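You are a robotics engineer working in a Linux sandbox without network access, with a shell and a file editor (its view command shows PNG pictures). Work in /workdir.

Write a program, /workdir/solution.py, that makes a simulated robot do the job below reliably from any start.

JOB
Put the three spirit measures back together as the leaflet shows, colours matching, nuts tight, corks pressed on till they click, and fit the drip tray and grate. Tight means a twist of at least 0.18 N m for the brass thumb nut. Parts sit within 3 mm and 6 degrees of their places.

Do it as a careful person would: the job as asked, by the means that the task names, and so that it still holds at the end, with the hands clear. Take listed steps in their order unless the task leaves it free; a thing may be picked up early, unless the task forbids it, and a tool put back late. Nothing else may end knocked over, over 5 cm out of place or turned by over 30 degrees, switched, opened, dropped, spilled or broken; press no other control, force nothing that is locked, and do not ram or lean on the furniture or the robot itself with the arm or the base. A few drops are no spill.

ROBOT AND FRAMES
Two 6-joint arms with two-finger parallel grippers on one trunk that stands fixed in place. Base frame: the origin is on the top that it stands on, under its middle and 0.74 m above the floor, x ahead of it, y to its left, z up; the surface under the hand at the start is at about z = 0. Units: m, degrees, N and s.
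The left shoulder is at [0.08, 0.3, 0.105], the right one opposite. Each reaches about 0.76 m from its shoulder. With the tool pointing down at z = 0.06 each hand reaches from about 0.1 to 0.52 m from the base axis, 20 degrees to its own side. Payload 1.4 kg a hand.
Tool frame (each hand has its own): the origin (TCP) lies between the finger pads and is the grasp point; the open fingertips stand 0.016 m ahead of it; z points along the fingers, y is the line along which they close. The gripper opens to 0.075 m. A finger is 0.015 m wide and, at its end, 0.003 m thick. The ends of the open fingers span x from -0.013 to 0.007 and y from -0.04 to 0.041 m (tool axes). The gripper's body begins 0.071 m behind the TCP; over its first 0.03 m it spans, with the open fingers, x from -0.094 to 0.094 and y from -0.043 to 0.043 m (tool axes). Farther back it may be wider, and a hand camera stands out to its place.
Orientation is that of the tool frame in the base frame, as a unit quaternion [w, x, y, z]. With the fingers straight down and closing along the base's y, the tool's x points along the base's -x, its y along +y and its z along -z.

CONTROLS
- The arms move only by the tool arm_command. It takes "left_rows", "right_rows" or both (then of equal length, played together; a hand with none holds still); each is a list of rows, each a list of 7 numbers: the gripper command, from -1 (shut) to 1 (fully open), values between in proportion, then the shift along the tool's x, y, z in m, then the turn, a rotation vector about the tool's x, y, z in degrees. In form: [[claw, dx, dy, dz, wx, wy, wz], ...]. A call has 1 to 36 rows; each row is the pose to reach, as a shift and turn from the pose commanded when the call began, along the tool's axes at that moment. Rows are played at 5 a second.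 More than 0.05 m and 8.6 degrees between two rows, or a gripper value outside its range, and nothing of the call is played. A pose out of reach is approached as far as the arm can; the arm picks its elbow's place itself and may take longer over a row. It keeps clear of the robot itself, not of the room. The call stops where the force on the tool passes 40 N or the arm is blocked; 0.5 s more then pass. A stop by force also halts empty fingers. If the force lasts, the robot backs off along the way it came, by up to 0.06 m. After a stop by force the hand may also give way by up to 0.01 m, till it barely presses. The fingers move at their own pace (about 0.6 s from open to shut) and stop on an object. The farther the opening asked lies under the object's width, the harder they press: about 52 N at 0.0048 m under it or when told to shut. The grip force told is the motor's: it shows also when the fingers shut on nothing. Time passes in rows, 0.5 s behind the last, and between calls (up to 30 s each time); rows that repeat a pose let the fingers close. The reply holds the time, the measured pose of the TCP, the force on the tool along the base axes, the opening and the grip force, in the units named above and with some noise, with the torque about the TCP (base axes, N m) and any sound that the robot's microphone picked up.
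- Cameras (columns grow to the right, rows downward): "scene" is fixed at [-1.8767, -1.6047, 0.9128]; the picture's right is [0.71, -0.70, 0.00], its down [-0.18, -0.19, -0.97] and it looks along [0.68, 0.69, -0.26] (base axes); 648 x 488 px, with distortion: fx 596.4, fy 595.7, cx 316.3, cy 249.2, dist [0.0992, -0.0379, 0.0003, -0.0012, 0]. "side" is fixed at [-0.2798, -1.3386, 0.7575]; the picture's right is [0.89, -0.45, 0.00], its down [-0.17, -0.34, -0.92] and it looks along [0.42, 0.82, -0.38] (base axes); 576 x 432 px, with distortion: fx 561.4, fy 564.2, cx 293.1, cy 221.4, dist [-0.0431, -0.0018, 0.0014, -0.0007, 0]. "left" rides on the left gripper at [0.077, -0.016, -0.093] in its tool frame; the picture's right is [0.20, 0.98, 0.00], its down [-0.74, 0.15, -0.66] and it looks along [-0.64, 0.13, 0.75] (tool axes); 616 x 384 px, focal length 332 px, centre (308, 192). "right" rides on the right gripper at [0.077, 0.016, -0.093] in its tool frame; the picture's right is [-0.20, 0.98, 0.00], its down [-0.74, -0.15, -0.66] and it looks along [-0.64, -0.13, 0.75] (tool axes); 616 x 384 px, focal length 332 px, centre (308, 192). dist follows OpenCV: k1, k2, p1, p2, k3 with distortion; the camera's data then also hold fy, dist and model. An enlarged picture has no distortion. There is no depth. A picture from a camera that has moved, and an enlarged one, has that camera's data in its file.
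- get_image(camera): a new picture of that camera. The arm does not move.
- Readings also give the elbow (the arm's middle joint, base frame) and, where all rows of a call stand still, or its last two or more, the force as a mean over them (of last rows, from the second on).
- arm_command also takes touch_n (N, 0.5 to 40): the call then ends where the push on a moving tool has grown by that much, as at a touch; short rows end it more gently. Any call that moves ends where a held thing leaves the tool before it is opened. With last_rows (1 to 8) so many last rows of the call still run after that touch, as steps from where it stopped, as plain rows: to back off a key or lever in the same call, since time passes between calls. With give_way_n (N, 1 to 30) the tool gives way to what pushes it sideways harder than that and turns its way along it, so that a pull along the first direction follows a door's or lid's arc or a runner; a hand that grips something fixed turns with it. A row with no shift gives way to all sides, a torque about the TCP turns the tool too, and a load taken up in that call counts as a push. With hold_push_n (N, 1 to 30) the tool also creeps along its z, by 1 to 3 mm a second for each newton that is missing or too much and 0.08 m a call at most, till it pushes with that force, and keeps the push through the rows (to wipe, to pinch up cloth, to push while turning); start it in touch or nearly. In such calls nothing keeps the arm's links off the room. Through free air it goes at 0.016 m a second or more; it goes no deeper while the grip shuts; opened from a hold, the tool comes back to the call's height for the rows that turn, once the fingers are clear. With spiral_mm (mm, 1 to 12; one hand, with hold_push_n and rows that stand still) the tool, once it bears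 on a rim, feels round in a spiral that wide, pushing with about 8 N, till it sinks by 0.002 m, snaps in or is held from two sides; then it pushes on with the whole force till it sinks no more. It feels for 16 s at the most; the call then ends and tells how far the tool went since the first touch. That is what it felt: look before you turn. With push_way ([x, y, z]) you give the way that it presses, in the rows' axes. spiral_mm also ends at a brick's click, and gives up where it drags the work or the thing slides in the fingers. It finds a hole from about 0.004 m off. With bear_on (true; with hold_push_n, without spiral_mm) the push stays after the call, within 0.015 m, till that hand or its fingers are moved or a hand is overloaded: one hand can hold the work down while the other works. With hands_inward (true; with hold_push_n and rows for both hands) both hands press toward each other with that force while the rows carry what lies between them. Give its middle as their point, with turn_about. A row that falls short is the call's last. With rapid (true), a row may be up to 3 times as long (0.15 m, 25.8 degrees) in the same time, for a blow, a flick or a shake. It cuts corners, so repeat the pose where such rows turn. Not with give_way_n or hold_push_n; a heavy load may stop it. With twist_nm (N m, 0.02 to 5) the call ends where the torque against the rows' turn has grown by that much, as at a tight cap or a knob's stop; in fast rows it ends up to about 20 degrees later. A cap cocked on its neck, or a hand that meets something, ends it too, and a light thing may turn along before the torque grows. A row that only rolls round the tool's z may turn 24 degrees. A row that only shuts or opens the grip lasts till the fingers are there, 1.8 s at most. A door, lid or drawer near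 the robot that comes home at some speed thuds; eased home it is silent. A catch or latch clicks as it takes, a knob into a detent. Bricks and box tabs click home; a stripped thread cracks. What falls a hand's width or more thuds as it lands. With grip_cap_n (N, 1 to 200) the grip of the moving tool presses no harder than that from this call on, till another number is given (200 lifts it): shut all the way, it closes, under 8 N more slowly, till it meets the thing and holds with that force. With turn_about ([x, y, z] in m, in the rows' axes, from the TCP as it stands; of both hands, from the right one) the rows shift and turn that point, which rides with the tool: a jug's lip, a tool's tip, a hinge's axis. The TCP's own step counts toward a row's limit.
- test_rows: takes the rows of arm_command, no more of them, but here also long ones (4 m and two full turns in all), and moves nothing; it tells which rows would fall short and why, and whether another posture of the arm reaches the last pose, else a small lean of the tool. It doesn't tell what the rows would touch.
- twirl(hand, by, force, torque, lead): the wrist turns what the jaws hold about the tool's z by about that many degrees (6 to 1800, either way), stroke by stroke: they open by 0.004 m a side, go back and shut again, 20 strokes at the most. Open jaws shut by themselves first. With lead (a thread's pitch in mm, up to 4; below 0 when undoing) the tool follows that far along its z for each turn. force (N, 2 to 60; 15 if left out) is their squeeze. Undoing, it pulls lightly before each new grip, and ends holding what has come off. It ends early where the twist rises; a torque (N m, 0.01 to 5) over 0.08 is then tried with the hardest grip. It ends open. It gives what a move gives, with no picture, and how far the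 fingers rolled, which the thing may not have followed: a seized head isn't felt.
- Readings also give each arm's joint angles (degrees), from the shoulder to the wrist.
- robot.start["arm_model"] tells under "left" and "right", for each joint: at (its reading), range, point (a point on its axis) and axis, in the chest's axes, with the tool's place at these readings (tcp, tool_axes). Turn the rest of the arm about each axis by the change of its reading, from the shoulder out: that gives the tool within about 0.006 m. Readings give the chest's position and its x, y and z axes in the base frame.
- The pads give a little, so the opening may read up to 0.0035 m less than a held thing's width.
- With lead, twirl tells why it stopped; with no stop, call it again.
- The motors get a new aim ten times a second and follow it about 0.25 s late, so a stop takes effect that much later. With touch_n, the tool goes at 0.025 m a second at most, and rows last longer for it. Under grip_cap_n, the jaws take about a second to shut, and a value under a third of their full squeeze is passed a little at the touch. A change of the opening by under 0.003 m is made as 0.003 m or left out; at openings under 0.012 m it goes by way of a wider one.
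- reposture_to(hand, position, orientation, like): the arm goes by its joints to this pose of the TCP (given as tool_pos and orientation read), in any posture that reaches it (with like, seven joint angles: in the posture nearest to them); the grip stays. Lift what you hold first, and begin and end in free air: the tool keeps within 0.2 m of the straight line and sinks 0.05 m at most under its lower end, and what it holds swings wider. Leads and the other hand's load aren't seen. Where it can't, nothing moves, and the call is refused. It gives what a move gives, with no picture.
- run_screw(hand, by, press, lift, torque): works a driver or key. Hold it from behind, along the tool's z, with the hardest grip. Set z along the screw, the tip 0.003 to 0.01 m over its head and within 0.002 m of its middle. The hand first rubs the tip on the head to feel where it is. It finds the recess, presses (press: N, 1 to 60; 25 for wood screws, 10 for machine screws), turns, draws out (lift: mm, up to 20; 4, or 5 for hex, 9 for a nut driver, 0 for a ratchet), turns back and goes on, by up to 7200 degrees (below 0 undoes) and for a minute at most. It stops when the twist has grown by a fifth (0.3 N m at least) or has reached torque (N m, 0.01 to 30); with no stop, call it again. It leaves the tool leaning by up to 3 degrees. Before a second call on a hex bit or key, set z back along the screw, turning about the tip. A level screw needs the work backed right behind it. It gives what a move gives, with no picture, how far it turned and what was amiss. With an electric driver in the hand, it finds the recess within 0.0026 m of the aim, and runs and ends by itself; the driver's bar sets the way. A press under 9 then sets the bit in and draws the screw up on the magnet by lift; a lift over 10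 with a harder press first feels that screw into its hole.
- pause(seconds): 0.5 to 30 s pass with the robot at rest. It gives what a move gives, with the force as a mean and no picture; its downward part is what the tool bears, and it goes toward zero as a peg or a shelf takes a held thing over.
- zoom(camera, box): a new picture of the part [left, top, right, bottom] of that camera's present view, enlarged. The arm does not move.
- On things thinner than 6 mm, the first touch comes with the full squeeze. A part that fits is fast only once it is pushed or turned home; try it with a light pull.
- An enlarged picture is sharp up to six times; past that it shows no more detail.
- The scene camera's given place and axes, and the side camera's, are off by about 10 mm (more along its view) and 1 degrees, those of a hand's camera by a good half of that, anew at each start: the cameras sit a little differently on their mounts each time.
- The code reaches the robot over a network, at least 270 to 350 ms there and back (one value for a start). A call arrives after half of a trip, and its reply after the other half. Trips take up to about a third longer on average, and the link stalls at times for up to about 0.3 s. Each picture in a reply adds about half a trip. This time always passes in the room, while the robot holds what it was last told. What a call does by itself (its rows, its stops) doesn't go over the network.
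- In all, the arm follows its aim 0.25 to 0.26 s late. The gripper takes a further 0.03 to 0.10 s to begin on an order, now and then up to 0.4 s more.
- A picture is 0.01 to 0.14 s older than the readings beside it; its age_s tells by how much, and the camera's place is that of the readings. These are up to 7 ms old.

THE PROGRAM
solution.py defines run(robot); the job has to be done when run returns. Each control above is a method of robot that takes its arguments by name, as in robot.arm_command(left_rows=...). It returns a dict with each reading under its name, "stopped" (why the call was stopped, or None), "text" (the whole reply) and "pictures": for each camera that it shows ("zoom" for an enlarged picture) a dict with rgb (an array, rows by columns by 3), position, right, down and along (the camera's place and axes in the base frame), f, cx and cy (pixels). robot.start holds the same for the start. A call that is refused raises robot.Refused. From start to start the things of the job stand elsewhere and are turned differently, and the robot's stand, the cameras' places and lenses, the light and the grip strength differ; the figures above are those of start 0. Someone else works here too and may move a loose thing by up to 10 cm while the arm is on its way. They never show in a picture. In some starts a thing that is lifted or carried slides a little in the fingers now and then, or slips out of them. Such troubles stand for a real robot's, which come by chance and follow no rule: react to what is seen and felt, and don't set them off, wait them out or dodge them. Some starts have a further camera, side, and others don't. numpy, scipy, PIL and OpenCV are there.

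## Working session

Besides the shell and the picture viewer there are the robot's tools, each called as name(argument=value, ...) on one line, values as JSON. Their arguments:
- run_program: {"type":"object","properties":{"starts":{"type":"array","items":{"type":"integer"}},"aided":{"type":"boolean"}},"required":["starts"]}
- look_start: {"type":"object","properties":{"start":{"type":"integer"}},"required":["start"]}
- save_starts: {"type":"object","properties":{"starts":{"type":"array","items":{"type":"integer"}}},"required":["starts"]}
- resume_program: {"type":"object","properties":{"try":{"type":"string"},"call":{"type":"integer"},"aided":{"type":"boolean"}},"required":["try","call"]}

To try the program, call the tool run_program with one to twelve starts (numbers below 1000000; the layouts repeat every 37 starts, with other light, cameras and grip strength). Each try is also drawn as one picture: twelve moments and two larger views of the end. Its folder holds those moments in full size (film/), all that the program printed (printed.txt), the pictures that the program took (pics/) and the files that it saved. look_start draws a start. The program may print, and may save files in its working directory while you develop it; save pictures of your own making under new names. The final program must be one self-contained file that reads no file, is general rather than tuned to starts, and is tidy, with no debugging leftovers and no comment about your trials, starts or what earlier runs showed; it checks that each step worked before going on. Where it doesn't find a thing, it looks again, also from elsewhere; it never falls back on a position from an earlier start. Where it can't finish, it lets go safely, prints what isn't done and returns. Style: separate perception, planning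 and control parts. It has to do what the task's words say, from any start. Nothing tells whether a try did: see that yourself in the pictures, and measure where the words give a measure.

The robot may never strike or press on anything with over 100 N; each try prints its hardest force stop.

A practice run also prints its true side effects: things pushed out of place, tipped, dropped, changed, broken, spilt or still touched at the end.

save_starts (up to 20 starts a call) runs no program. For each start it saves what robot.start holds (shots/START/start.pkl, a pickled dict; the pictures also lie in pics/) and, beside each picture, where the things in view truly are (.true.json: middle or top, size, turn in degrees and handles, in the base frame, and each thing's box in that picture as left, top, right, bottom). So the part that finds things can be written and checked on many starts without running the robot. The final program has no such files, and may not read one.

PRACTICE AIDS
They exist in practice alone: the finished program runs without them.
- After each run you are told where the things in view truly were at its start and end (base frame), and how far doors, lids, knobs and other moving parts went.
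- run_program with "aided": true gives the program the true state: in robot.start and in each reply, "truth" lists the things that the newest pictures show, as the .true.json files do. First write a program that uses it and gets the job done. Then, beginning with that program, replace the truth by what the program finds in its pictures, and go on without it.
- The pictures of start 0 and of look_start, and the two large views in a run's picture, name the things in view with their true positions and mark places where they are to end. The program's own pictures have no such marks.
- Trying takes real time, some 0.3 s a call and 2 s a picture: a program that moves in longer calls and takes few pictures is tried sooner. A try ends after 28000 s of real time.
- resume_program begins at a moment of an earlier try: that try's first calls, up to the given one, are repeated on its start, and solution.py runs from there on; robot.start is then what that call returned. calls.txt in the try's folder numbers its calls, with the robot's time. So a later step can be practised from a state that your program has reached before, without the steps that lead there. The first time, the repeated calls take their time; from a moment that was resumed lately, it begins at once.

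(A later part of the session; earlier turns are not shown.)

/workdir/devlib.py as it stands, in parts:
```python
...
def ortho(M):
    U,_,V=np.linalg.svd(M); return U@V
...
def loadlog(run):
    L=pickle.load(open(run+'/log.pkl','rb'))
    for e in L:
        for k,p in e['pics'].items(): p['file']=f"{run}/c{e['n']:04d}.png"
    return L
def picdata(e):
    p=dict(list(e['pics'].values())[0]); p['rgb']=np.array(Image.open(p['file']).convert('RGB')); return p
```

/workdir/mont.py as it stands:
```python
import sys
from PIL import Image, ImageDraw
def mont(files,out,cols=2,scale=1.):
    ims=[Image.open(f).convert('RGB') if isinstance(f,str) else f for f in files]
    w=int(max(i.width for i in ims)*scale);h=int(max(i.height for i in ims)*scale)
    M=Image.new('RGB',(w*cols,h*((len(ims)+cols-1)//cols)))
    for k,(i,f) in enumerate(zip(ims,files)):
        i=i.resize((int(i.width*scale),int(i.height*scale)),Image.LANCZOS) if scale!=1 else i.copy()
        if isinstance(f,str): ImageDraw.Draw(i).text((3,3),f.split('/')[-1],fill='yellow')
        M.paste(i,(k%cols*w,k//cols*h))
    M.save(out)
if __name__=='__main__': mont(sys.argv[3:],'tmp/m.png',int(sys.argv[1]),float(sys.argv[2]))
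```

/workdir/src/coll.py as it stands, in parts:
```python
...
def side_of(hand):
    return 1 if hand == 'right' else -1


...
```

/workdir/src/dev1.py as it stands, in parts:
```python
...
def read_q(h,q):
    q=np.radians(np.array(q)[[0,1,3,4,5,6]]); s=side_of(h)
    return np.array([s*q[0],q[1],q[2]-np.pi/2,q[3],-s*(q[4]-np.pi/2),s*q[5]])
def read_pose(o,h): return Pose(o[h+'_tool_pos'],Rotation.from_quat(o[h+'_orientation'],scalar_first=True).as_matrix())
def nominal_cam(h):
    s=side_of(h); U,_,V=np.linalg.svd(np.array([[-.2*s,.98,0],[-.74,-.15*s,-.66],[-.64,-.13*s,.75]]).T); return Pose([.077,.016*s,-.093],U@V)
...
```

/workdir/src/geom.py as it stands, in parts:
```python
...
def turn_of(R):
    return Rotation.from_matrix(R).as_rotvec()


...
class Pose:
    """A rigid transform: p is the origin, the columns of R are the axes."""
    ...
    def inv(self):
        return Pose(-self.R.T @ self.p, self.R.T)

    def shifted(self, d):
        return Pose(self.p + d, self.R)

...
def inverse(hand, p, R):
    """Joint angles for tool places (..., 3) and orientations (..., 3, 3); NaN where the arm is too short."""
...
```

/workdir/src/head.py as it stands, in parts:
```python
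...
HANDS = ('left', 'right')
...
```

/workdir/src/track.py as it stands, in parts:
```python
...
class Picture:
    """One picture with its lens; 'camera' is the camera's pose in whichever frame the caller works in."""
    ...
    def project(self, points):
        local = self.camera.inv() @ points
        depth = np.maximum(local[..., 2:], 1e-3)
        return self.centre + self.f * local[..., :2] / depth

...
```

run_program(starts=[0,37,74], aided=true)

```text
start 0: the program ran to its end; ended at 184 s after 178 calls; force stops 0; side effects: none; picture: runs/009_start0/film.png
truly, at the start (base frame, m): orange seal ring middle [0.464, -0.259, 0.004], turned 13.0 degrees; blue float middle [0.318, 0.267, 0.009], turned 101.0 degrees; red-banded sight tube middle [0.137, -0.072, 0.028], turned 174.0 degrees; red measure head middle [0.365, -0.374, 0.01], turned -139.0 degrees; orange seal ring middle [0.479, -0.179, 0.004], turned 2.0 degrees; blue float middle [0.245, 0.231, 0.009], turned 172.0 degrees; green-banded sight tube middle [0.517, -0.114, 0.035], turned 93.0 degrees; green measure head middle [0.166, -0.251, 0.01], turned -82.0 degrees; orange seal ring middle [0.247, 0.303, 0.004], turned 6.0 degrees; blue float middle [0.435, 0.158, 0.009], turned 101.0 degrees; yellow-banded sight tube middle [0.312, 0.049, 0.045], turned 178.0 degrees; yellow measure head middle [0.18, -0.139, 0.01], turned -108.0 degrees; black drip tray middle [0.569, 0.113, 0.009], turned 59.0 degrees; steel drip grate middle [0.473, -0.464, 0.013], turned -106.0 degrees; brass thumb nut middle [0.159, -0.384, 0.006], turned -69.0 degrees; bottle cork middle [0.365, 0.036, 0.012], turned 90.0 degrees
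truly, at the end (base frame, m): orange seal ring middle [0.464, -0.259, 0.004], turned 13.0 degrees; blue float middle [0.318, 0.267, 0.009], turned 101.0 degrees; red-banded sight tube middle [0.137, -0.072, 0.028], turned 174.0 degrees; red measure head middle [0.365, -0.374, 0.01], turned -139.0 degrees; orange seal ring middle [0.479, -0.179, 0.004], turned 2.0 degrees; blue float middle [0.245, 0.231, 0.009], turned 172.0 degrees; green-banded sight tube middle [0.517, -0.114, 0.035], turned 93.0 degrees; green measure head middle [0.166, -0.251, 0.01], turned -82.0 degrees; orange seal ring middle [0.247, 0.303, 0.004], turned 6.0 degrees; blue float middle [0.435, 0.158, 0.009], turned 101.0 degrees; yellow-banded sight tube middle [0.312, 0.049, 0.045], turned 178.0 degrees; yellow measure head middle [0.18, -0.139, 0.01], turned -108.0 degrees; black drip tray middle [0.569, 0.113, 0.009], turned 59.0 degrees; steel drip grate middle [0.473, -0.464, 0.013], turned -106.0 degrees; brass thumb nut middle [0.159, -0.384, 0.006], turned -69.0 degrees; bottle cork middle [0.365, 0.036, 0.012], turned 90.0 degrees
0 1 [ 0.2  0.2 -0.8] [-0.2  -0.04 -0.06]
0 2 [ 0.5 -0.4 -1.1] [-0.17 -0.04 -0.17]
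0 3 [-0.3  0.2 -0.3] [0.32 0.01 0.21]
0 4 [-0.3  0.2 -0.2] [0.3  0.01 0.32]
1 1 [-0.6 -1.2  0.7] [ 0.04 -0.15  0.01]
1 2 [-0.  -0.3  2.1] [ 0.2  -0.46  0.02]
1 3 [0.4 0.1 0.5] [-0.01  0.21  0.  ]
1 4 [0.4 0.2 0.4] [-0.01  0.21  0.  ]
2 1 [ 2.3  1.8 -0.9] [ 0.11 -0.25 -0.21]
2 2 [ 0.2 -0.1  0.2] [ 0.08 -0.25 -0.11]
2 3 [-1.5 -0.5 -1.7] [-0.12  0.19 -0.02]
2 4 [-2.4 -1.2  1.7] [-0.08  0.09 -0.14]
3 1 [-2.5 -1.8 -2.5] [-0.47  0.62  0.14]
3 2 [ 0.  -0.2 -0.3] [ 0.07 -0.   -0.22]
3 3 [0.9 0.4 0. ] [ 0.16  0.01 -0.09]
3 4 [0.7 0.6 0.1] [ 0.16  0.01 -0.09]
4 1 [-1.5  1.4 -0.3] [-0.18 -0.18  0.42]
4 2 [0.4 0.2 0.5] [-0.08 -0.28  0.09]
4 3 [0.8 0.  0.5] [-0.11  0.08 -0.03]
4 4 [ 1.  -0.6  0.3] [ 0.03  0.11 -0.11]
5 1 [ 0.1 -0.3 -1.6] [-0.05  0.43  0.01]
5 2 [-0.2  0.1 -0.7] [-0.14  0.08  0.08]
5 3 [ 0.3 -0.1 -0.6] [-0.   -0.04  0.12]
5 4 [ 0.3 -0.1 -0.6] [ 0.02 -0.01 -0.  ]
6 1 [-0.5  0.9  2.7] [ 0.36 -0.43 -0.17]
6 2 [-0.2  0.1  1.6] [ 0.11 -0.25 -0.21]
6 3 [-0.4 -1.4 -1. ] [-0.04  0.21  0.11]
6 4 [-0.7 -0.2 -1. ] [-0.16  0.08  0.19]
7 1 [ 1.4 -0.4  2.8] [ 0.49 -0.16 -0.37]
7 2 [-0.9  1.2 -4. ] [-0.44  0.62  0.03]
7 3 [-0.7  0.4 -2.3] [-0.5   0.25  0.01]
7 4 [-0.1 -0.7 -0.6] [-0.08  0.09 -0.14]
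down [-0.3  0.2 -1.9] [3.0, 0.5, 2.3]
down [-0.1  0.5 -1. ] [1.7, 0.9, 3.1]
down [ 0.4  0.9 -1.5] [2.2, 0.5, 2.5]
down [-0.3  0.4 -1.7] [1.7, 1.5, 2.1]
down [-0.1  0.7 -1. ] [1.5, 1.3, 2.5]
down [-0.3 -0.5 -0.8] [-2.0, -1.5, -3.3]
down [-1.  -0.4 -0.5] [-1.8, -1.2, -2.2]
down [-1.4 -0.4  0.3] [-1.8, -1.6, -2.2]
down [-1.3 -0.6  0.1] [-2.1, -0.4, -2.9]
down [-0.8  0.  -0.6] [-3.0, -0.9, -4.3]

start 37: the program ran to its end; ended at 175 s after 178 calls; force stops 0; side effects: none; picture: runs/009_start37/film.png
truly, at the start (base frame, m): orange seal ring middle [0.464, -0.259, 0.004], turned 13.0 degrees; blue float middle [0.318, 0.267, 0.009], turned 101.0 degrees; red-banded sight tube middle [0.137, -0.072, 0.028], turned 174.0 degrees; red measure head middle [0.365, -0.374, 0.01], turned -139.0 degrees; orange seal ring middle [0.479, -0.179, 0.004], turned 2.0 degrees; blue float middle [0.245, 0.231, 0.009], turned 172.0 degrees; green-banded sight tube middle [0.517, -0.114, 0.035], turned 93.0 degrees; orange seal ring middle [0.247, 0.303, 0.004], turned 6.0 degrees; blue float middle [0.435, 0.158, 0.009], turned 101.0 degrees; yellow-banded sight tube middle [0.312, 0.049, 0.045], turned 178.0 degrees; yellow measure head middle [0.18, -0.139, 0.01], turned -108.0 degrees; black drip tray middle [0.569, 0.113, 0.009], turned 59.0 degrees; steel drip grate middle [0.473, -0.464, 0.013], turned -106.0 degrees; brass thumb nut middle [0.159, -0.384, 0.006], turned -69.0 degrees; bottle cork middle [0.365, 0.036, 0.012], turned 90.0 degrees; brass thumb nut middle [0.101, -0.466, 0.006], turned 6.0 degrees
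truly, at the end (base frame, m): orange seal ring middle [0.464, -0.259, 0.004], turned 13.0 degrees; blue float middle [0.318, 0.267, 0.009], turned 101.0 degrees; red-banded sight tube middle [0.137, -0.072, 0.028], turned 174.0 degrees; red measure head middle [0.365, -0.374, 0.01], turned -139.0 degrees; orange seal ring middle [0.479, -0.179, 0.004], turned 2.0 degrees; blue float middle [0.245, 0.231, 0.009], turned 172.0 degrees; green-banded sight tube middle [0.517, -0.114, 0.035], turned 93.0 degrees; orange seal ring middle [0.247, 0.303, 0.004], turned 6.0 degrees; blue float middle [0.435, 0.158, 0.009], turned 101.0 degrees; yellow-banded sight tube middle [0.312, 0.049, 0.045], turned 178.0 degrees; yellow measure head middle [0.18, -0.139, 0.01], turned -108.0 degrees; black drip tray middle [0.569, 0.113, 0.009], turned 59.0 degrees; steel drip grate middle [0.473, -0.464, 0.013], turned -106.0 degrees; brass thumb nut middle [0.159, -0.384, 0.006], turned -69.0 degrees; bottle cork middle [0.365, 0.036, 0.012], turned 90.0 degrees; brass thumb nut middle [0.101, -0.466, 0.006], turned 6.0 degrees
0 1 [-0.  -0.6 -0.4] [-0.21  0.18 -0.16]
0 2 [-0.  -0.1 -0.4] [-0.14  0.08  0.08]
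0 3 [-0.1 -0.1 -0.4] [-0.14  0.08  0.08]
0 4 [0.9 0.1 0.7] [ 0.23 -0.46 -0.09]
1 1 [-1.9 -0.9 -0.2] [0.19 0.13 0.17]
1 2 [ 0.  -0.   1.5] [-0.03 -0.04  0.23]
1 3 [ 0.2 -0.1  1.6] [ 0.09 -0.11 -0.23]
1 4 [-0.2  0.4 -1.6] [-0.22  0.29 -0.16]
2 1 [ 2.   3.  -2.1] [ 0.08 -0.03  0.26]
2 2 [ 0.6 -0.3 -0.2] [-0.   -0.04  0.12]
2 3 [-0.3 -0.6  1.1] [ 0.01 -0.15  0.12]
2 4 [-0.4 -0.6  1.2] [ 0.16 -0.35  0.14]
3 1 [-2.7 -1.5  0. ] [ 0.02  0.36 -0.23]
3 2 [ 0.2 -0.7  0.3] [ 0.04 -0.15  0.01]
3 3 [0.5 1.  0.3] [-0.1  -0.17  0.09]
3 4 [0.9 0.7 0.3] [ 0.01 -0.15  0.12]
4 1 [-0.5  1.5 -0.7] [0.13 0.01 0.02]
4 2 [-0.3 -0.2  0.7] [-0.1  -0.17  0.09]
4 3 [ 0.2 -0.5  0.2] [-0.09 -0.03 -0.03]
4 4 [ 0.2 -0.5  0.2] [-0.09 -0.03 -0.03]
5 1 [ 2.3 -0.3 -2.7] [-0.19  0.44  0.08]
5 2 [ 0.7  0.6 -1.4] [ 0.17  0.49 -0.42]
5 3 [-0.8  0.1  1.7] [ 0.41 -0.2  -0.02]
5 4 [-0.8 -0.7  1.7] [ 0.03 -0.26  0.11]
6 1 [ 1.1  2.3 -3. ] [-0.39  0.27  0.04]
6 2 [ 0.3 -0.3 -0.2] [ 0.02 -0.01 -0.  ]
6 3 [ 0.1 -0.1 -0.2] [-0.09 -0.03 -0.03]
6 4 [ 0.2 -0.1 -0.2] [ 0.02 -0.01 -0.  ]
7 1 [ 1.  -1.   1.3] [0.24 0.02 0.05]
7 2 [-1.7 -0.2 -0.5] [0.07 0.22 0.14]
7 3 [-1.4 -0.4 -0.6] [-0.08  0.09 -0.14]
7 4 [-0.9 -0.1  0.5] [-0.02 -0.13 -0.25]
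down [ 0.6  0.6 -1.5] [3.3, 1.5, 3.3]
down [ 0.2  0.2 -1.1] [4.0, 2.2, 2.9]
down [ 1.   0.3 -1.4] [1.3, 1.4, 1.9]
down [ 0.6 -0.1 -1.1] [0.8, 1.2, 2.0]
down [ 0.7  0.3 -0.6] [0.7, 1.5, 2.3]
down [ 0.2 -0.  -3.3] [-1.6, -1.0, -2.0]
down [-0.1 -0.3 -1.3] [-1.4, -1.6, -1.7]
down [-0.4 -0.4 -1.2] [-1.9, -1.3, -2.4]
down [-0.6 -0.2 -0.7] [-3.0, -1.1, -3.9]
down [-0.5  0.5 -0.7] [-3.1, -2.6, -3.7]

start 74: the program ran to its end; ended at 183 s after 178 calls; force stops 0; side effects: none; picture: runs/009_start74/film.png
truly, at the start (base frame, m): orange seal ring middle [0.464, -0.259, 0.004], turned 13.0 degrees; blue float middle [0.318, 0.267, 0.009], turned 101.0 degrees; red-banded sight tube middle [0.137, -0.072, 0.028], turned 174.0 degrees; red measure head middle [0.365, -0.374, 0.01], turned -139.0 degrees; orange seal ring middle [0.479, -0.179, 0.004], turned 2.0 degrees; blue float middle [0.245, 0.231, 0.009], turned 172.0 degrees; green-banded sight tube middle [0.517, -0.114, 0.035], turned 93.0 degrees; green measure head middle [0.166, -0.251, 0.01], turned -82.0 degrees; orange seal ring middle [0.247, 0.303, 0.004], turned 6.0 degrees; blue float middle [0.435, 0.158, 0.009], turned 101.0 degrees; yellow-banded sight tube middle [0.312, 0.049, 0.045], turned 178.0 degrees; yellow measure head middle [0.18, -0.139, 0.01], turned -108.0 degrees; black drip tray middle [0.569, 0.113, 0.009], turned 59.0 degrees; steel drip grate middle [0.473, -0.464, 0.013], turned -106.0 degrees; brass thumb nut middle [0.159, -0.384, 0.006], turned -69.0 degrees; bottle cork middle [0.365, 0.036, 0.012], turned 90.0 degrees
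truly, at the end (base frame, m): orange seal ring middle [0.464, -0.259, 0.004], turned 13.0 degrees; blue float middle [0.318, 0.267, 0.009], turned 101.0 degrees; red-banded sight tube middle [0.137, -0.072, 0.028], turned 174.0 degrees; red measure head middle [0.365, -0.374, 0.01], turned -139.0 degrees; orange seal ring middle [0.479, -0.179, 0.004], turned 2.0 degrees; blue float middle [0.245, 0.231, 0.009], turned 172.0 degrees; green-banded sight tube middle [0.517, -0.114, 0.035], turned 93.0 degrees; green measure head middle [0.166, -0.251, 0.01], turned -82.0 degrees; orange seal ring middle [0.247, 0.303, 0.004], turned 6.0 degrees; blue float middle [0.435, 0.158, 0.009], turned 101.0 degrees; yellow-banded sight tube middle [0.312, 0.049, 0.045], turned 178.0 degrees; yellow measure head middle [0.18, -0.139, 0.01], turned -108.0 degrees; black drip tray middle [0.569, 0.113, 0.009], turned 59.0 degrees; steel drip grate middle [0.473, -0.464, 0.013], turned -106.0 degrees; brass thumb nut middle [0.159, -0.384, 0.006], turned -69.0 degrees; bottle cork middle [0.365, 0.036, 0.012], turned 90.0 degrees
0 1 [ 0.1  0.  -0.5] [-0.2  -0.04 -0.06]
0 2 [ 0.2 -0.4 -0.6] [ 0.14  0.12 -0.08]
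0 3 [ 0.4  0.1 -0.4] [0.13 0.01 0.02]
0 4 [-0.4 -0.4  1. ] [ 0.29 -0.11 -0.05]
1 1 [-1.3 -1.3  0.4] [ 0.16  0.01 -0.09]
1 2 [-1.1 -1.   0.2] [ 0.16  0.01 -0.09]
1 3 [0.4 0.9 0.1] [-0.43 -0.22  0.01]
1 4 [0.3 1.  0.2] [-0.12 -0.03  0.08]
2 1 [ 2.7  1.9 -1.4] [ 0.18  0.02 -0.2 ]
2 2 [ 0.7 -0.5  1.4] [ 0.35 -0.32 -0.16]
2 3 [-1.1 -0.3  0.7] [ 0.03  0.11 -0.11]
2 4 [-1.2 -1.1 -0.7] [-0.15  0.19  0.09]
3 1 [-1.9 -2.1 -1.5] [-0.19  0.41  0.1 ]
3 2 [-0.2 -0.1 -0.1] [ 0.05 -0.03  0.37]
3 3 [0.7 0.9 0.3] [ 0.3  -0.22 -0.05]
3 4 [1.8 1.2 1.2] [ 0.16  0.01 -0.09]
4 1 [-1.7  0.3 -3.5] [-0.22  0.07 -0.05]
4 2 [-0.4 -0.3  3.7] [ 0.15 -0.72 -0.1 ]
4 3 [ 0.8 -1.1  2.2] [ 0.24 -0.34 -0.19]
4 4 [ 0.7 -0.2  0.3] [-0.02 -0.15  0.23]
5 1 [ 1.2 -0.  -2.2] [-0.25  0.65 -0.27]
5 2 [ 0.3 -0.4 -0.4] [-0.03  0.32  0.01]
5 3 [-1.4 -0.4 -0.3] [ 0.06 -0.26  0.  ]
5 4 [-1.3 -0.4 -0.4] [ 0.04 -0.15  0.01]
6 1 [2.7 3.4 0.3] [ 0.09 -0.11 -0.23]
6 2 [1.3 0.5 0.2] [-0.15 -0.18  0.31]
6 3 [-0.8 -0.7 -0.9] [-0.31  0.28  0.17]
6 4 [-1.1 -0.5 -0.7] [-0.    0.32 -0.1 ]
7 1 [ 0.6 -1.9  1.2] [ 0.27  0.03 -0.06]
7 2 [-0.1  0.3  1.1] [ 0.27  0.   -0.04]
7 3 [-0.4  0.7 -0.1] [-0.13 -0.17  0.2 ]
7 4 [-0.9  0.2 -1.4] [-0.29  0.17  0.17]
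down [ 0.7 -0.4 -0.1] [0.7, 1.0, 2.5]
down [ 1.5 -0.3 -1. ] [1.9, 2.0, 3.0]
down [ 1.4  0.6 -0.6] [0.0, 0.6, -0.4]
down [ 1.7 -0.2 -1.1] [3.0, 1.5, 3.0]
down [ 1.3  0.2 -1.1] [1.9, 0.6, 1.5]
down [-0.2 -0.3 -2.8] [-1.0, -0.3, -2.3]
down [-0.4 -1.1 -0.2] [-1.3, -0.8, -2.6]
down [-0.1 -0.7 -0.2] [-3.5, -2.7, -4.5]
down [-0.6 -0.3 -1.8] [-1.8, -1.7, -2.9]
down [-1.1 -0.6 -1. ] [-0.7, -2.4, -3.4]
```

```bash
cd /workdir && cat > tmp/a.py <<'E'
import sys;sys.path.insert(0,'.')
for f in 'head geom coll track dev1'.split(): exec(open(f'src/{f}.py').read())
from devlib import *
import importlib
try:
    import matplotlib; print('mpl')
except Exception as e: print(e)
L=loadlog('runs/009_start0')
print([ (e['name'],e['pics']) for e in L if e['pics']][:2])
h='right'
for e in L:
    if e['name']=='arm_command' and e['tag'] and e['tag'].startswith(('sweep0','sweep2')):
        c=Pose(*e['cmd'][h]); qc=np.degrees(inverse(h,c.p,c.R)); q=np.degrees(read_q(h,e['out']['right_joint angles']))
        print(e['tag'],(qc-q).round(2),q.round(1),((c.p-e['out']['right_tool_pos'])*1000).round(1),e['out']['right_contact_force'])
print([(e['n'],e['name'],e['args'].get('camera'),e['out'].get('right_finger_gap')) for e in L if e['tag']=='tips'])
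E
python3 tmp/a.py
```

```text
No module named 'matplotlib'
[('get_image', {'left': {'position': array([0.3755, 0.245 , 0.4258]), 'right': array([-0.82  , -0.5717,  0.0277]), 'down': array([-0.5722,  0.8199, -0.0187]), 'along': array([-0.012 , -0.0312, -0.9994]), 'f': 331.5, 'cx': 308.0, 'cy': 192.0, 'age_s': 0.029, 'file': 'runs/009_start0/c0004.png'}}), ('zoom', {'zoom': {'position': array([0.3755, 0.2451, 0.4258]), 'right': array([-0.82  , -0.5717,  0.0277]), 'down': array([-0.5723,  0.8198, -0.0187]), 'along': array([-0.012 , -0.0313, -0.9994]), 'f': 1646.6, 'cx': -149.0, 'cy': 214.4, 'age_s': 0.04, 'file': 'runs/009_start0/c0005.png'}})]
sweep0 [ 0.02  0.33 -0.38 -0.03  0.03 -0.33] [ 29.1   1.4 -15.8  77.   -5.6  10.9] [1.6 0.7 0.6] [-2.2, -0.6, -0.4]
sweep0 [-0.02  0.31 -0.38 -0.03 -0.   -0.36] [ 29.    1.7 -16.1  77.   -5.5  10.8] [1.7 0.7 0.5] [-1.9, -0.8, -2.7]
sweep0 [-0.07  0.4  -0.68 -0.03  0.06 -0.39] [ 28.9   1.9 -16.1  77.   -5.5  10.7] [2.6 1.  1.4] [-2.2, -1.1, -2.4]
sweep0 [-0.21  0.39 -0.68 -0.03  0.13 -0.42] [ 28.9   2.2 -16.4  77.   -5.5  10.6] [2.5 0.1 1.2] [-2.2, 0.3, -2.7]
sweep0 [-0.25  0.48 -0.68 -0.03  0.2  -0.44] [ 28.8   2.4 -16.7  77.   -5.5  10.5] [ 3.  -0.   1.1] [-2.8, -1.2, -3.1]
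sweep0 [-0.3   0.37 -0.49 -0.02  0.26 -0.37] [ 28.7   2.8 -17.2  77.   -5.5  10.3] [ 2.5 -0.2  0.2] [-3.6, -2.2, -5.0]
sweep0 [-0.25  0.08 -0.18 -0.03  0.2  -0.34] [ 28.8   2.8 -17.2  77.   -5.5  10.4] [ 1.2 -0.5  0.1] [-0.6, -0.1, -0.7]
sweep0 [-0.11 -0.21  0.12 -0.03  0.13 -0.22] [ 28.8   2.8 -17.2  77.   -5.5  10.4] [-0.3 -0.6  0. ] [0.9, -0.4, 0.7]
sweep0 [-0.07 -0.4   0.12  0.07  0.06 -0.09] [ 28.9   2.7 -16.9  76.9  -5.5  10.4] [-1.2 -1.   1.6] [2.2, 0.5, 1.9]
sweep0 [-0.02 -0.59  0.32  0.07  0.1   0.04] [ 29.    2.6 -16.8  76.9  -5.6  10.4] [-2.1 -1.1  1.4] [1.2, 0.4, 0.9]
sweep0 [ 0.02 -0.67  0.42  0.07  0.03  0.07] [ 29.1   2.4 -16.6  76.9  -5.6  10.5] [-2.5 -1.1  1.5] [2.5, 0.7, 1.9]
sweep0 [ 0.17 -0.76  0.51  0.08 -0.04  0.2 ] [ 29.1   2.2 -16.4  76.9  -5.6  10.5] [-3.4 -0.5  0.9] [2.8, 1.1, 3.3]
sweep0 [ 0.22 -0.64  0.3   0.08 -0.11  0.24] [ 29.2   1.8 -15.9  76.9  -5.6  10.6] [-2.8 -0.2  1.8] [1.8, 0.0, 2.3]
sweep0 [ 0.07 -0.62  0.28  0.09 -0.18  0.07] [ 29.5   1.5 -15.6  76.9  -5.6  10.9] [-2.1 -1.3  1.7] [2.4, 0.6, 1.9]
sweep0 [ 0.22 -0.5   0.16  0.11 -0.25  0.21] [ 29.5   1.1 -15.2  76.9  -5.6  10.9] [-1.9 -0.3  1.7] [2.3, 0.6, 2.8]
sweep0 [ 0.38 -0.58  0.24  0.12 -0.32  0.34] [ 29.5   0.9 -15.   76.9  -5.6  10.9] [-2.6  0.1  1.6] [1.2, 1.3, 1.8]
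sweep0 [ 0.33 -0.66  0.32  0.13 -0.29  0.28] [ 29.7   0.7 -14.8  76.9  -5.7  11.1] [-3.  -0.5  1.8] [2.2, 1.3, 2.3]
sweep0 [ 0.29 -0.73  0.39  0.05 -0.36  0.22] [ 29.9   0.5 -14.6  77.   -5.7  11.3] [-2.9 -0.7  1.7] [2.3, 0.2, 1.6]
sweep0 [ 0.23 -0.46  0.12  0.13 -0.29  0.08] [ 29.8   0.5 -14.6  76.9  -5.7  11.3] [-1.6 -0.4  1.7] [0.8, 0.8, 1.8]
sweep0 [ 0.18 -0.18 -0.16  0.12 -0.22 -0.06] [ 29.7   0.5 -14.6  76.9  -5.7  11.3] [-0.5  0.2  1.9] [0.8, 0.6, 0.3]
sweep0 [-0.08  0.1  -0.54  0.11 -0.15 -0.19] [ 29.8   0.5 -14.5  76.9  -5.7  11.3] [ 1.2 -0.3  2. ] [0.1, -0.2, 0.4]
sweep0 [-0.03  0.18 -0.62  0.09 -0.08 -0.13] [ 29.6   0.7 -14.7  76.9  -5.7  11.1] [1.4 0.2 2. ] [-2.8, -0.1, -2.1]
sweep0 [-0.18  0.26 -0.4   0.08 -0.01 -0.36] [ 29.6   0.9 -15.2  76.9  -5.7  11.2] [ 1.6 -0.7  0.8] [-1.2, 0.4, -2.1]
sweep0 [-0.13  0.44 -0.69  0.08  0.06 -0.3 ] [ 29.4   1.  -15.2  76.9  -5.7  11. ] [2.3 0.1 1.3] [-1.7, -0.1, -1.3]
sweep2 [ 0.17  0.52 -0.76  0.37 -0.24  0.1 ] [ 29.1   1.1 -15.7  77.   -5.4  10.6] [1.  0.9 0.8] [-0.8, -2.7, -3.5]
sweep2 [ 0.07  0.41 -0.44  0.27 -0.24  0.1 ] [ 29.2   1.4 -16.6  77.5  -5.4  10.6] [0.9 0.1 0. ] [-2.9, -2.1, -4.2]
sweep2 [ 0.07  0.59 -0.72  0.46 -0.24  0.1 ] [ 29.2   1.4 -16.9  77.7  -5.4  10.6] [1.3 0.7 0.2] [-1.3, -2.1, -2.5]
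sweep2 [ 0.07  0.38 -0.61  0.46 -0.24  0.1 ] [ 29.2   1.8 -17.6  78.1  -5.4  10.6] [0.6 0.2 0.3] [-1.0, -1.6, -2.9]
sweep2 [ 0.07  0.47 -0.81  0.57 -0.24  0.  ] [ 29.2   1.9 -18.   78.4  -5.4  10.7] [ 0.2 -0.3  1. ] [-1.7, -0.7, -2.3]
sweep2 [ 0.07  0.17 -0.51  0.47 -0.24  0.1 ] [ 29.2   2.4 -18.9  78.9  -5.4  10.6] [-0.6 -0.2  0.5] [-1.2, -1.3, -2.7]
sweep2 [ 0.17  0.07  0.09  0.07 -0.24  0.1 ] [ 29.1   2.3 -18.9  78.9  -5.4  10.6] [-0.8  0.1 -1.1] [-1.1, -2.0, 0.2]
sweep2 [ 0.17 -0.12  0.29 -0.04 -0.24  0.1 ] [ 29.1   2.3 -18.5  78.6  -5.4  10.6] [-0.5 -0.1 -0.8] [0.2, 0.5, 2.0]
sweep2 [ 0.17 -0.31 -0.02 -0.04 -0.24  0.1 ] [ 29.1   2.3 -17.6  78.2  -5.4  10.6] [-0.6 -0.   1.7] [1.4, 1.6, 2.3]
sweep2 [ 0.07 -0.49  0.36 -0.33 -0.24  0.1 ] [ 29.2   2.3 -17.4  78.1  -5.4  10.6] [-0.7 -0.3  1.3] [2.1, 0.7, 2.2]
sweep2 [ 0.17 -0.68  0.34 -0.13 -0.24  0.1 ] [ 29.1   2.3 -16.8  77.5  -5.4  10.6] [-1.4 -0.5  2.1] [2.0, 1.4, 2.3]
sweep2 [ 0.07 -0.56  0.41 -0.32 -0.24  0.  ] [ 29.2   2.  -16.3  77.3  -5.4  10.7] [-0.7 -0.8  1.1] [2.9, 1.5, 2.6]
sweep2 [ 0.17 -0.53  0.37 -0.41 -0.24  0.1 ] [ 29.1   1.8 -15.7  77.   -5.4  10.6] [-1.   0.2  1.5] [2.2, 1.0, 2.8]
sweep2 [ 0.07 -0.3   0.13 -0.2  -0.24  0.1 ] [ 29.2   1.4 -14.9  76.4  -5.4  10.6] [-0.3  0.1  1.4] [3.1, 1.8, 3.2]
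sweep2 [ 0.07 -0.47  0.29 -0.29 -0.24  0.  ] [ 29.2   1.4 -14.5  76.1  -5.4  10.7] [-0.6 -0.5  1.3] [1.2, 0.9, 2.4]
sweep2 [ 0.07 -0.44  0.04 -0.17 -0.24  0.  ] [ 29.2   1.2 -13.7  75.6  -5.4  10.7] [-0.4 -0.6  2.1] [2.7, 0.7, 2.2]
sweep2 [ 0.17 -0.6   0.59 -0.36 -0.24  0.1 ] [ 29.1   1.2 -13.7  75.4  -5.4  10.6] [-1.1 -0.3  0.5] [1.1, 0.4, 2.5]
sweep2 [-0.03 -0.46  0.23 -0.24 -0.14  0.  ] [ 29.3   0.9 -12.8  74.9  -5.5  10.7] [-0.4 -0.7  1.5] [0.6, 0.1, 0.9]
sweep2 [ 0.07 -0.3  -0.31  0.14 -0.24  0.  ] [ 29.2   0.9 -12.8  74.9  -5.4  10.7] [-0.4 -0.6  2.9] [0.4, 0.3, -0.2]
sweep2 [ 0.07 -0.14 -0.76  0.43 -0.24  0.  ] [ 29.2   0.9 -12.9  75.   -5.4  10.7] [-0.3 -0.4  4.1] [-1.8, -0.6, -3.5]
sweep2 [ 0.07  0.03 -0.61  0.41 -0.24  0.  ] [ 29.2   0.9 -13.6  75.4  -5.4  10.7] [-0.7 -0.6  2.4] [-0.8, -1.3, -2.3]
sweep2 [ 0.07  0.2  -0.97  0.6  -0.24  0.  ] [ 29.2   0.9 -13.8  75.6  -5.4  10.7] [ 0.1 -0.3  3.2] [-1.4, -0.5, -1.5]
sweep2 [ 0.17  0.27 -0.83  0.59 -0.24  0.1 ] [ 29.1   1.  -14.5  76.   -5.4  10.6] [-0.3  0.2  1.7] [-0.9, -0.4, -2.6]
sweep2 [ 0.17  0.44 -0.89  0.68 -0.24  0.1 ] [ 29.1   1.  -15.   76.3  -5.4  10.6] [-0.1  0.6  1.5] [-2.7, -0.6, -2.8]
[(3, 'arm_command', None, 0.075), (4, 'get_image', 'left', None), (5, 'zoom', 'left', None), (6, 'zoom', 'left', None), (7, 'get_image', 'right', None), (8, 'zoom', 'right', None), (9, 'zoom', 'right', None), (10, 'arm_command', None, 0.049), (11, 'zoom', 'left', None), (12, 'zoom', 'left', None), (13, 'zoom', 'right', None), (14, 'zoom', 'right', None), (15, 'arm_command', None, 0.026), (16, 'get_image', 'left', None), (17, 'zoom', 'left', None), (18, 'zoom', 'left', None), (19, 'get_image', 'right', None), (20, 'zoom', 'right', None), (21, 'zoom', 'right', None), (22, 'arm_command', None, 0.0099), (23, 'zoom', 'left',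 None), (24, 'zoom', 'right', None), (25, 'arm_command', None, 0.0), (26, 'zoom', 'left', None), (27, 'zoom', 'right', None)]
```

```bash
cd /workdir && python3 - <<'E'
import sys;sys.path.insert(0,'.')
from devlib import *
ims=[]
for n in (7,8,9,19,20,21,24,27,18):
    a=np.array(Image.open(f'runs/009_start0/c{n:04d}.png').convert('RGB'))/255.
    ims.append(Image.fromarray((a**.55*255).astype(np.uint8)))
mont(ims,'tmp/m.png',3,1)
E
```

```text
(no output)
```

View /workdir/tmp/m.png

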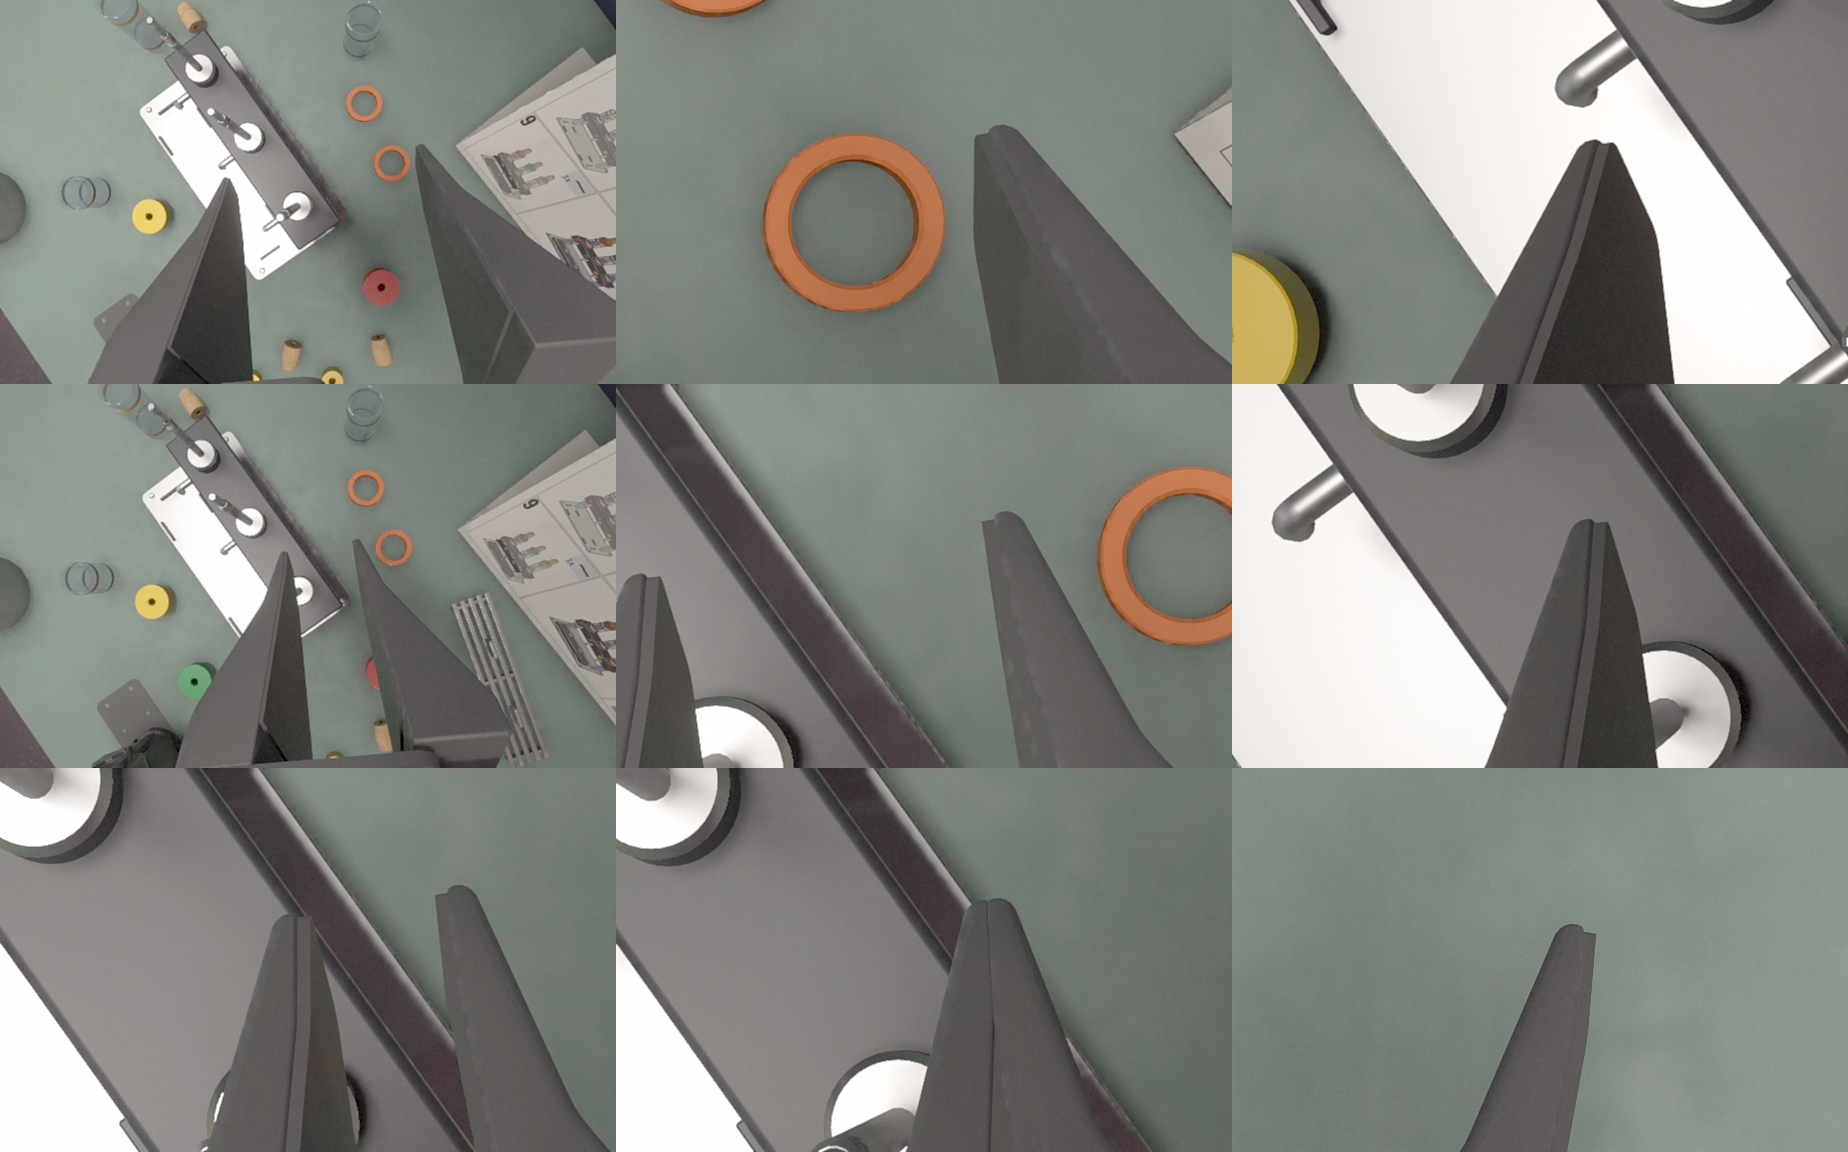

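```bash
cd /workdir && cat > tmp/fing.py <<'E'
import sys;sys.path.insert(0,'.')
for f in 'head geom coll track dev1'.split(): exec(open(f'src/{f}.py').read())
from devlib import *
from scipy.optimize import least_squares
def mount(h):
    s=side_of(h); return Pose([.0775,.0145*s,-.0928],ortho(np.array([[-0.2014*s,-0.738,-0.6441],[0.9795,-0.1524*s,-0.1317*s],[-0.0009*s,-0.6574,0.7536]])))
import json
for h in HANDS:
  ps=[];Rs=[]
  for s in range(20):
    st=pickle.load(open(f'shots/{s}/start.pkl','rb'));d=st['pictures'][h]
    c=read_pose(st,h).inv()@Pose(d['position'],ortho(np.array([d['right'],d['down'],d['along']]).T));ps.append(c.p);Rs.append(c.R)
  print(h,np.mean(ps,0),np.std(ps,0),'\n',ortho(np.mean(Rs,0)),d['f'])
L={e['n']:e for e in loadlog('runs/009_start0')}
gap={7:.075,8:.075,9:.075,19:.026,20:.026,21:.026,24:.0099}
obs=dict(A=[(8,1,359,136),(9,-1,382,143),(20,1,367,137),(21,-1,376,138),(24,1,436,126),(24,-1,311,149)],B=[(8,1,358,240),(9,-1,425,240),(21,-1,404,228)],
 C=[(7,-1,166,345),(7,1,516,311),(19,-1,257,337)],E=[(8,1,401,131),(9,-1,351,146),(20,1,404,133),(21,-1,345,142)],F=[(8,1,585,337),(20,1,520,348),(24,1,575,355),(7,1,462,193),(19,1,385,216)],G=[(7,-1,110,338),(19,-1,196,336),(19,1,510,342)],D=[(7,-1,252,378),(7,1,467,384),(19,-1,312,372)])
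for k,o in obs.items():
    def res(x):
        out=[]
        for n,s,u,v in o:
            pic=Picture(picdata(L[n]),mount('right').shifted([.0048,-.0048,.0023])); out+=list(pic.project(np.array([x[0],s*(x[1]+gap[n]/2),x[2]]))-(u,v))
        return out
    r=least_squares(res,[0,0,0.],x_scale=.001);print(k,(r.x*1000).round(1),np.round(r.fun,1))
E
python3 tmp/fing.py
```

```text
left [ 0.0773 -0.0159 -0.0928] [0.0016 0.0005 0.0016] 
 [[ 0.2026 -0.7387 -0.6428]
 [ 0.9793  0.1531  0.1328]
 [ 0.0003 -0.6564  0.7544]] 331.5
right [ 0.0775  0.016  -0.0933] [0.0008 0.0011 0.0002] 
 [[-0.2029 -0.7387 -0.6428]
 [ 0.9792 -0.1527 -0.1336]
 [ 0.0005 -0.6565  0.7543]] 331.5
A [ 8.3 -0.8 12.3] [24.2 -2.4  2.5 -2.8  7.5 -0.  14.4 -3.   3.1  0.9 19.7 -4. ]
B [-1.4 -1.  12.1] [19.9  0.6  3.3 -9.3 17.8  1.9]
C [  7.3   4.1 -53.1] [ 1.2  0.2  4.2 -0.6  4.  -1. ]
E [ 8.7  1.5 11.6] [16.1 -2.7  3.4 -0.5  0.5 -0.7 15.7 -1.7]
F [  5.2   6.3 -10. ] [  1.2  11.2   2.8   4.3  -3.5 -11.4  -1.3  -5.2  -1.8 -16.8]
G [ -6.5  30.1 -47.8] [  4.7  17.3  -5.2  11.9  -5.1 -24.4]
D [-55.1   3.2 -41.9] [  0.7   7.5  -0.6 -15.3   1.2   8.7]
```

```bash
cd /workdir && cat > tmp/a.py <<'E'
import sys;sys.path.insert(0,'.')
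for f in 'head geom coll track dev1'.split(): exec(open(f'src/{f}.py').read())
from devlib import *
for s in range(20):
  o=[]
  for h in HANDS:
    st=pickle.load(open(f'shots/{s}/start.pkl','rb'));d=st['pictures'][h]
    c=read_pose(st,h).inv()@Pose(d['position'],ortho(np.array([d['right'],d['down'],d['along']]).T));o+=[(c.p*1000).round(1),np.degrees(turn_of(c.R@nominal_cam(h).R.T)).round(1),d['f'],d['cx'],d['cy'],d['rgb'].shape[:2],'dist' in d]
  print(s,*o)
print(st['arm_model']['right'])
E
python3 tmp/a.py; grep -h '"' start0/pics/000_right.json | head -30 | tr -d '\n '
```

```text
0 [ 77.7 -15.9 -93.1] [ 0.1  0.1 -0.3] 331.5 308.0 192.0 (384, 616) False [ 76.7  14.7 -93.3] [0.  0.1 0.2] 331.5 308.0 192.0 (384, 616) False
1 [ 76.8 -16.4 -92.9] [-0.   0.1 -0.2] 331.5 308.0 192.0 (384, 616) False [ 76.7  17.6 -93.3] [-0.1  0.1  0.2] 331.5 308.0 192.0 (384, 616) False
2 [ 77.3 -15.6 -93.6] [ 0.1  0.1 -0.2] 331.5 308.0 192.0 (384, 616) False [ 78.4  16.2 -93.3] [-0.  -0.   0.3] 331.5 308.0 192.0 (384, 616) False
3 [ 77.8 -16.6 -93.2] [ 0.1  0.1 -0.1] 331.5 308.0 192.0 (384, 616) False [ 76.   15.8 -93.4] [0.1 0.1 0.3] 331.5 308.0 192.0 (384, 616) False
4 [ 78.7 -16.4 -92.1] [ 0.1  0.  -0.1] 331.5 308.0 192.0 (384, 616) False [ 77.1  17.4 -93.1] [0.  0.1 0.3] 331.5 308.0 192.0 (384, 616) False
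5 [ 77.7 -15.9 -93.3] [-0.1 -0.  -0.2] 331.5 308.0 192.0 (384, 616) False [ 78.3  15.  -93.5] [-0.2 -0.   0.2] 331.5 308.0 192.0 (384, 616) False
6 [ 77.7 -16.  -93.3] [ 0.1  0.2 -0.3] 331.5 308.0 192.0 (384, 616) False [ 77.2  14.6 -93.3] [0.1 0.1 0.2] 331.5 308.0 192.0 (384, 616) False
7 [ 77.3 -16.7 -93.3] [ 0.1 -0.  -0.3] 331.5 308.0 192.0 (384, 616) False [ 76.4  17.2 -93.3] [0.1 0.1 0.2] 331.5 308.0 192.0 (384, 616) False
8 [ 77.9 -15.5 -93.3] [ 0.   0.2 -0.2] 331.5 308.0 192.0 (384, 616) False [ 78.2  15.  -93.3] [-0.   0.1  0.2] 331.5 308.0 192.0 (384, 616) False
9 [ 77.7 -15.9 -93.5] [-0.   0.1 -0.2] 331.5 308.0 192.0 (384, 616) False [ 77.2  14.9 -93.3] [-0.1  0.   0.2] 331.5 308.0 192.0 (384, 616) False
10 [ 77.  -16.1 -93.4] [ 0.1  0.1 -0.2] 331.5 308.0 192.0 (384, 616) False [ 77.4  17.1 -93.5] [0.  0.  0.2] 331.5 308.0 192.0 (384, 616) False
11 [ 78.8 -16.5 -92.6] [-0.1  0.  -0.1] 331.5 308.0 192.0 (384, 616) False [ 76.4  15.3 -93.7] [0.1 0.1 0.2] 331.5 308.0 192.0 (384, 616) False
12 [ 77.3 -16.5 -93.4] [ 0.1  0.  -0.2] 331.5 308.0 192.0 (384, 616) False [ 77.2  17.6 -93.6] [0.1 0.  0.2] 331.5 308.0 192.0 (384, 616) False
13 [ 77.7 -15.5 -93.3] [-0.   0.1 -0.1] 331.5 308.0 192.0 (384, 616) False [ 77.9  15.  -93.2] [-0.1  0.1  0.2] 331.5 308.0 192.0 (384, 616) False
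14 [ 76.9 -16.2 -93.4] [ 0.   0.2 -0.2] 331.5 308.0 192.0 (384, 616) False [ 78.   17.5 -93.6] [-0.   0.2  0.2] 331.5 308.0 192.0 (384, 616) False
15 [ 77.3 -15.6 -93.6] [ 0.1  0.1 -0.2] 331.5 308.0 192.0 (384, 616) False [ 79.   16.4 -93.4] [ 0.1 -0.   0.1] 331.5 308.0 192.0 (384, 616) False
16 [ 70.8 -14.6 -86.1] [ 0.   0.  -0.2] 331.5 308.0 192.0 (384, 616) False [ 77.8  17.  -92.9] [-0.1  0.1  0.2] 331.5 308.0 192.0 (384, 616) False
17 [ 77.6 -15.6 -93.1] [ 0.1  0.1 -0.2] 331.5 308.0 192.0 (384, 616) False [ 78.7  15.8 -93.4] [0.1 0.1 0.2] 331.5 308.0 192.0 (384, 616) False
18 [ 77.8 -16.1 -93.1] [-0.   0.1 -0.2] 331.5 308.0 192.0 (384, 616) False [ 77.   14.8 -93.2] [0.  0.1 0.1] 331.5 308.0 192.0 (384, 616) False
19 [ 78.6 -15.4 -93. ] [ 0.  -0.  -0.2] 331.5 308.0 192.0 (384, 616) False [ 78.3  14.9 -92.9] [0.1 0.1 0.2] 331.5 308.0 192.0 (384, 616) False
{'at': [0.43, 25.44, 0.0, 73.46, 81.66, 89.7, 0.67], 'range': [[-148.0, 173.0], [-88.0, 118.0], [0.0, 0.0], [2.0, 175.0], [-88.0, 88.0], [2.0, 178.0], [-118.0, 118.0]], 'point': [[0.06, -0.3, -0.0409], [0.08, -0.2998, 0.0], [0.08, -0.2998, 0.0], [0.1934, -0.299, 0.2384], [0.4447, -0.2971, 0.2598], [0.4835, -0.2968, 0.1854], [0.4437, -0.2969, 0.1505]], 'axis': [[0.0, 0.0, 1.0], [-0.0076, 1.0, 0.0], [0.0, 0.0, 0.0], [-0.0076, 1.0, 0.0], [-0.0076, 1.0, 0.0], [-0.9999, -0.0076, 0.01], [-0.01, 0.0051, -0.9999]], 'slides': [False, False, False, False, False, False, False], 'tcp': [0.3984, -0.2961, 0.0199], 'tool_axes': [[-0.9999, 0.0041, 0.01], [0.0041, 1.0, 0.005], [-0.01, 0.0051, -0.9999]]}
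{"position":[0.3233,-0.286,0.2162],"right":[0.2046,0.9788,-0.0093],"down":[0.7541,-0.1516,0.639],"along":[0.6241,-0.1376,-0.7691],"f":331.5,"cx":308.0,"cy":192.0,"age_s":0.032}
```

```bash
cd /workdir && cat > tmp/a.py <<'E'
import sys;sys.path.insert(0,'.')
for f in 'head geom coll track dev1'.split(): exec(open(f'src/{f}.py').read())
from devlib import *
for r in ('009_start0','009_start37','009_start74'):
  L=loadlog('runs/'+r)
  for h in HANDS:
    P=[];R=[];last=None
    for e in L:
        if e['name']=='arm_command': last=e['out']
        elif e['args']['camera']==h:
            d=list(e['pics'].values())[0]
            c=read_pose(last,h).inv()@Pose(d['position'],ortho(np.array([d['right'],d['down'],d['along']]).T));P.append(c.p);R.append(c.R)
    print(r,h,np.median(P,0)*1000,np.std(P,0)*1000,ortho(np.mean(R,0)).T.ravel())
print(L[3]['out'].keys())
E
python3 tmp/a.py
```

```text
009_start0 left [ 77.0828 -15.6538 -93.3141] [0.0533 0.079  0.0236] [ 0.2033  0.9791  0.0011 -0.7389  0.1542 -0.656  -0.6424  0.1326  0.7548]
009_start0 right [ 77.1954  14.8808 -93.3366] [0.3356 1.1149 0.318 ] [-0.202   0.9794  0.0003 -0.7384 -0.1521 -0.657  -0.6434 -0.133   0.7539]
009_start37 left [ 77.8638 -15.7135 -92.9488] [0.0681 0.0758 0.1449] [ 0.2057  0.9786  0.0008 -0.7384  0.1557 -0.6562 -0.6423  0.1344  0.7546]
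009_start37 right [ 76.1802  16.2405 -92.7612] [0.9327 0.5282 0.1871] [-0.2017  0.9795  0.0004 -0.7395 -0.152  -0.6558 -0.6423 -0.1326  0.7549]
009_start74 left [ 77.7957 -16.1342 -93.1518] [0.2776 0.2187 0.0897] [ 0.2033  0.9791  0.0006 -0.7387  0.1538 -0.6562 -0.6426  0.133   0.7546]
009_start74 right [ 77.0381  17.083  -92.9612] [0.6516 0.6739 0.2948] [-0.2021  0.9794  0.0001 -0.7385 -0.1523 -0.6568 -0.6433 -0.1328  0.754 ]
dict_keys(['stopped', 'text', 'taken', 'truth'])
```

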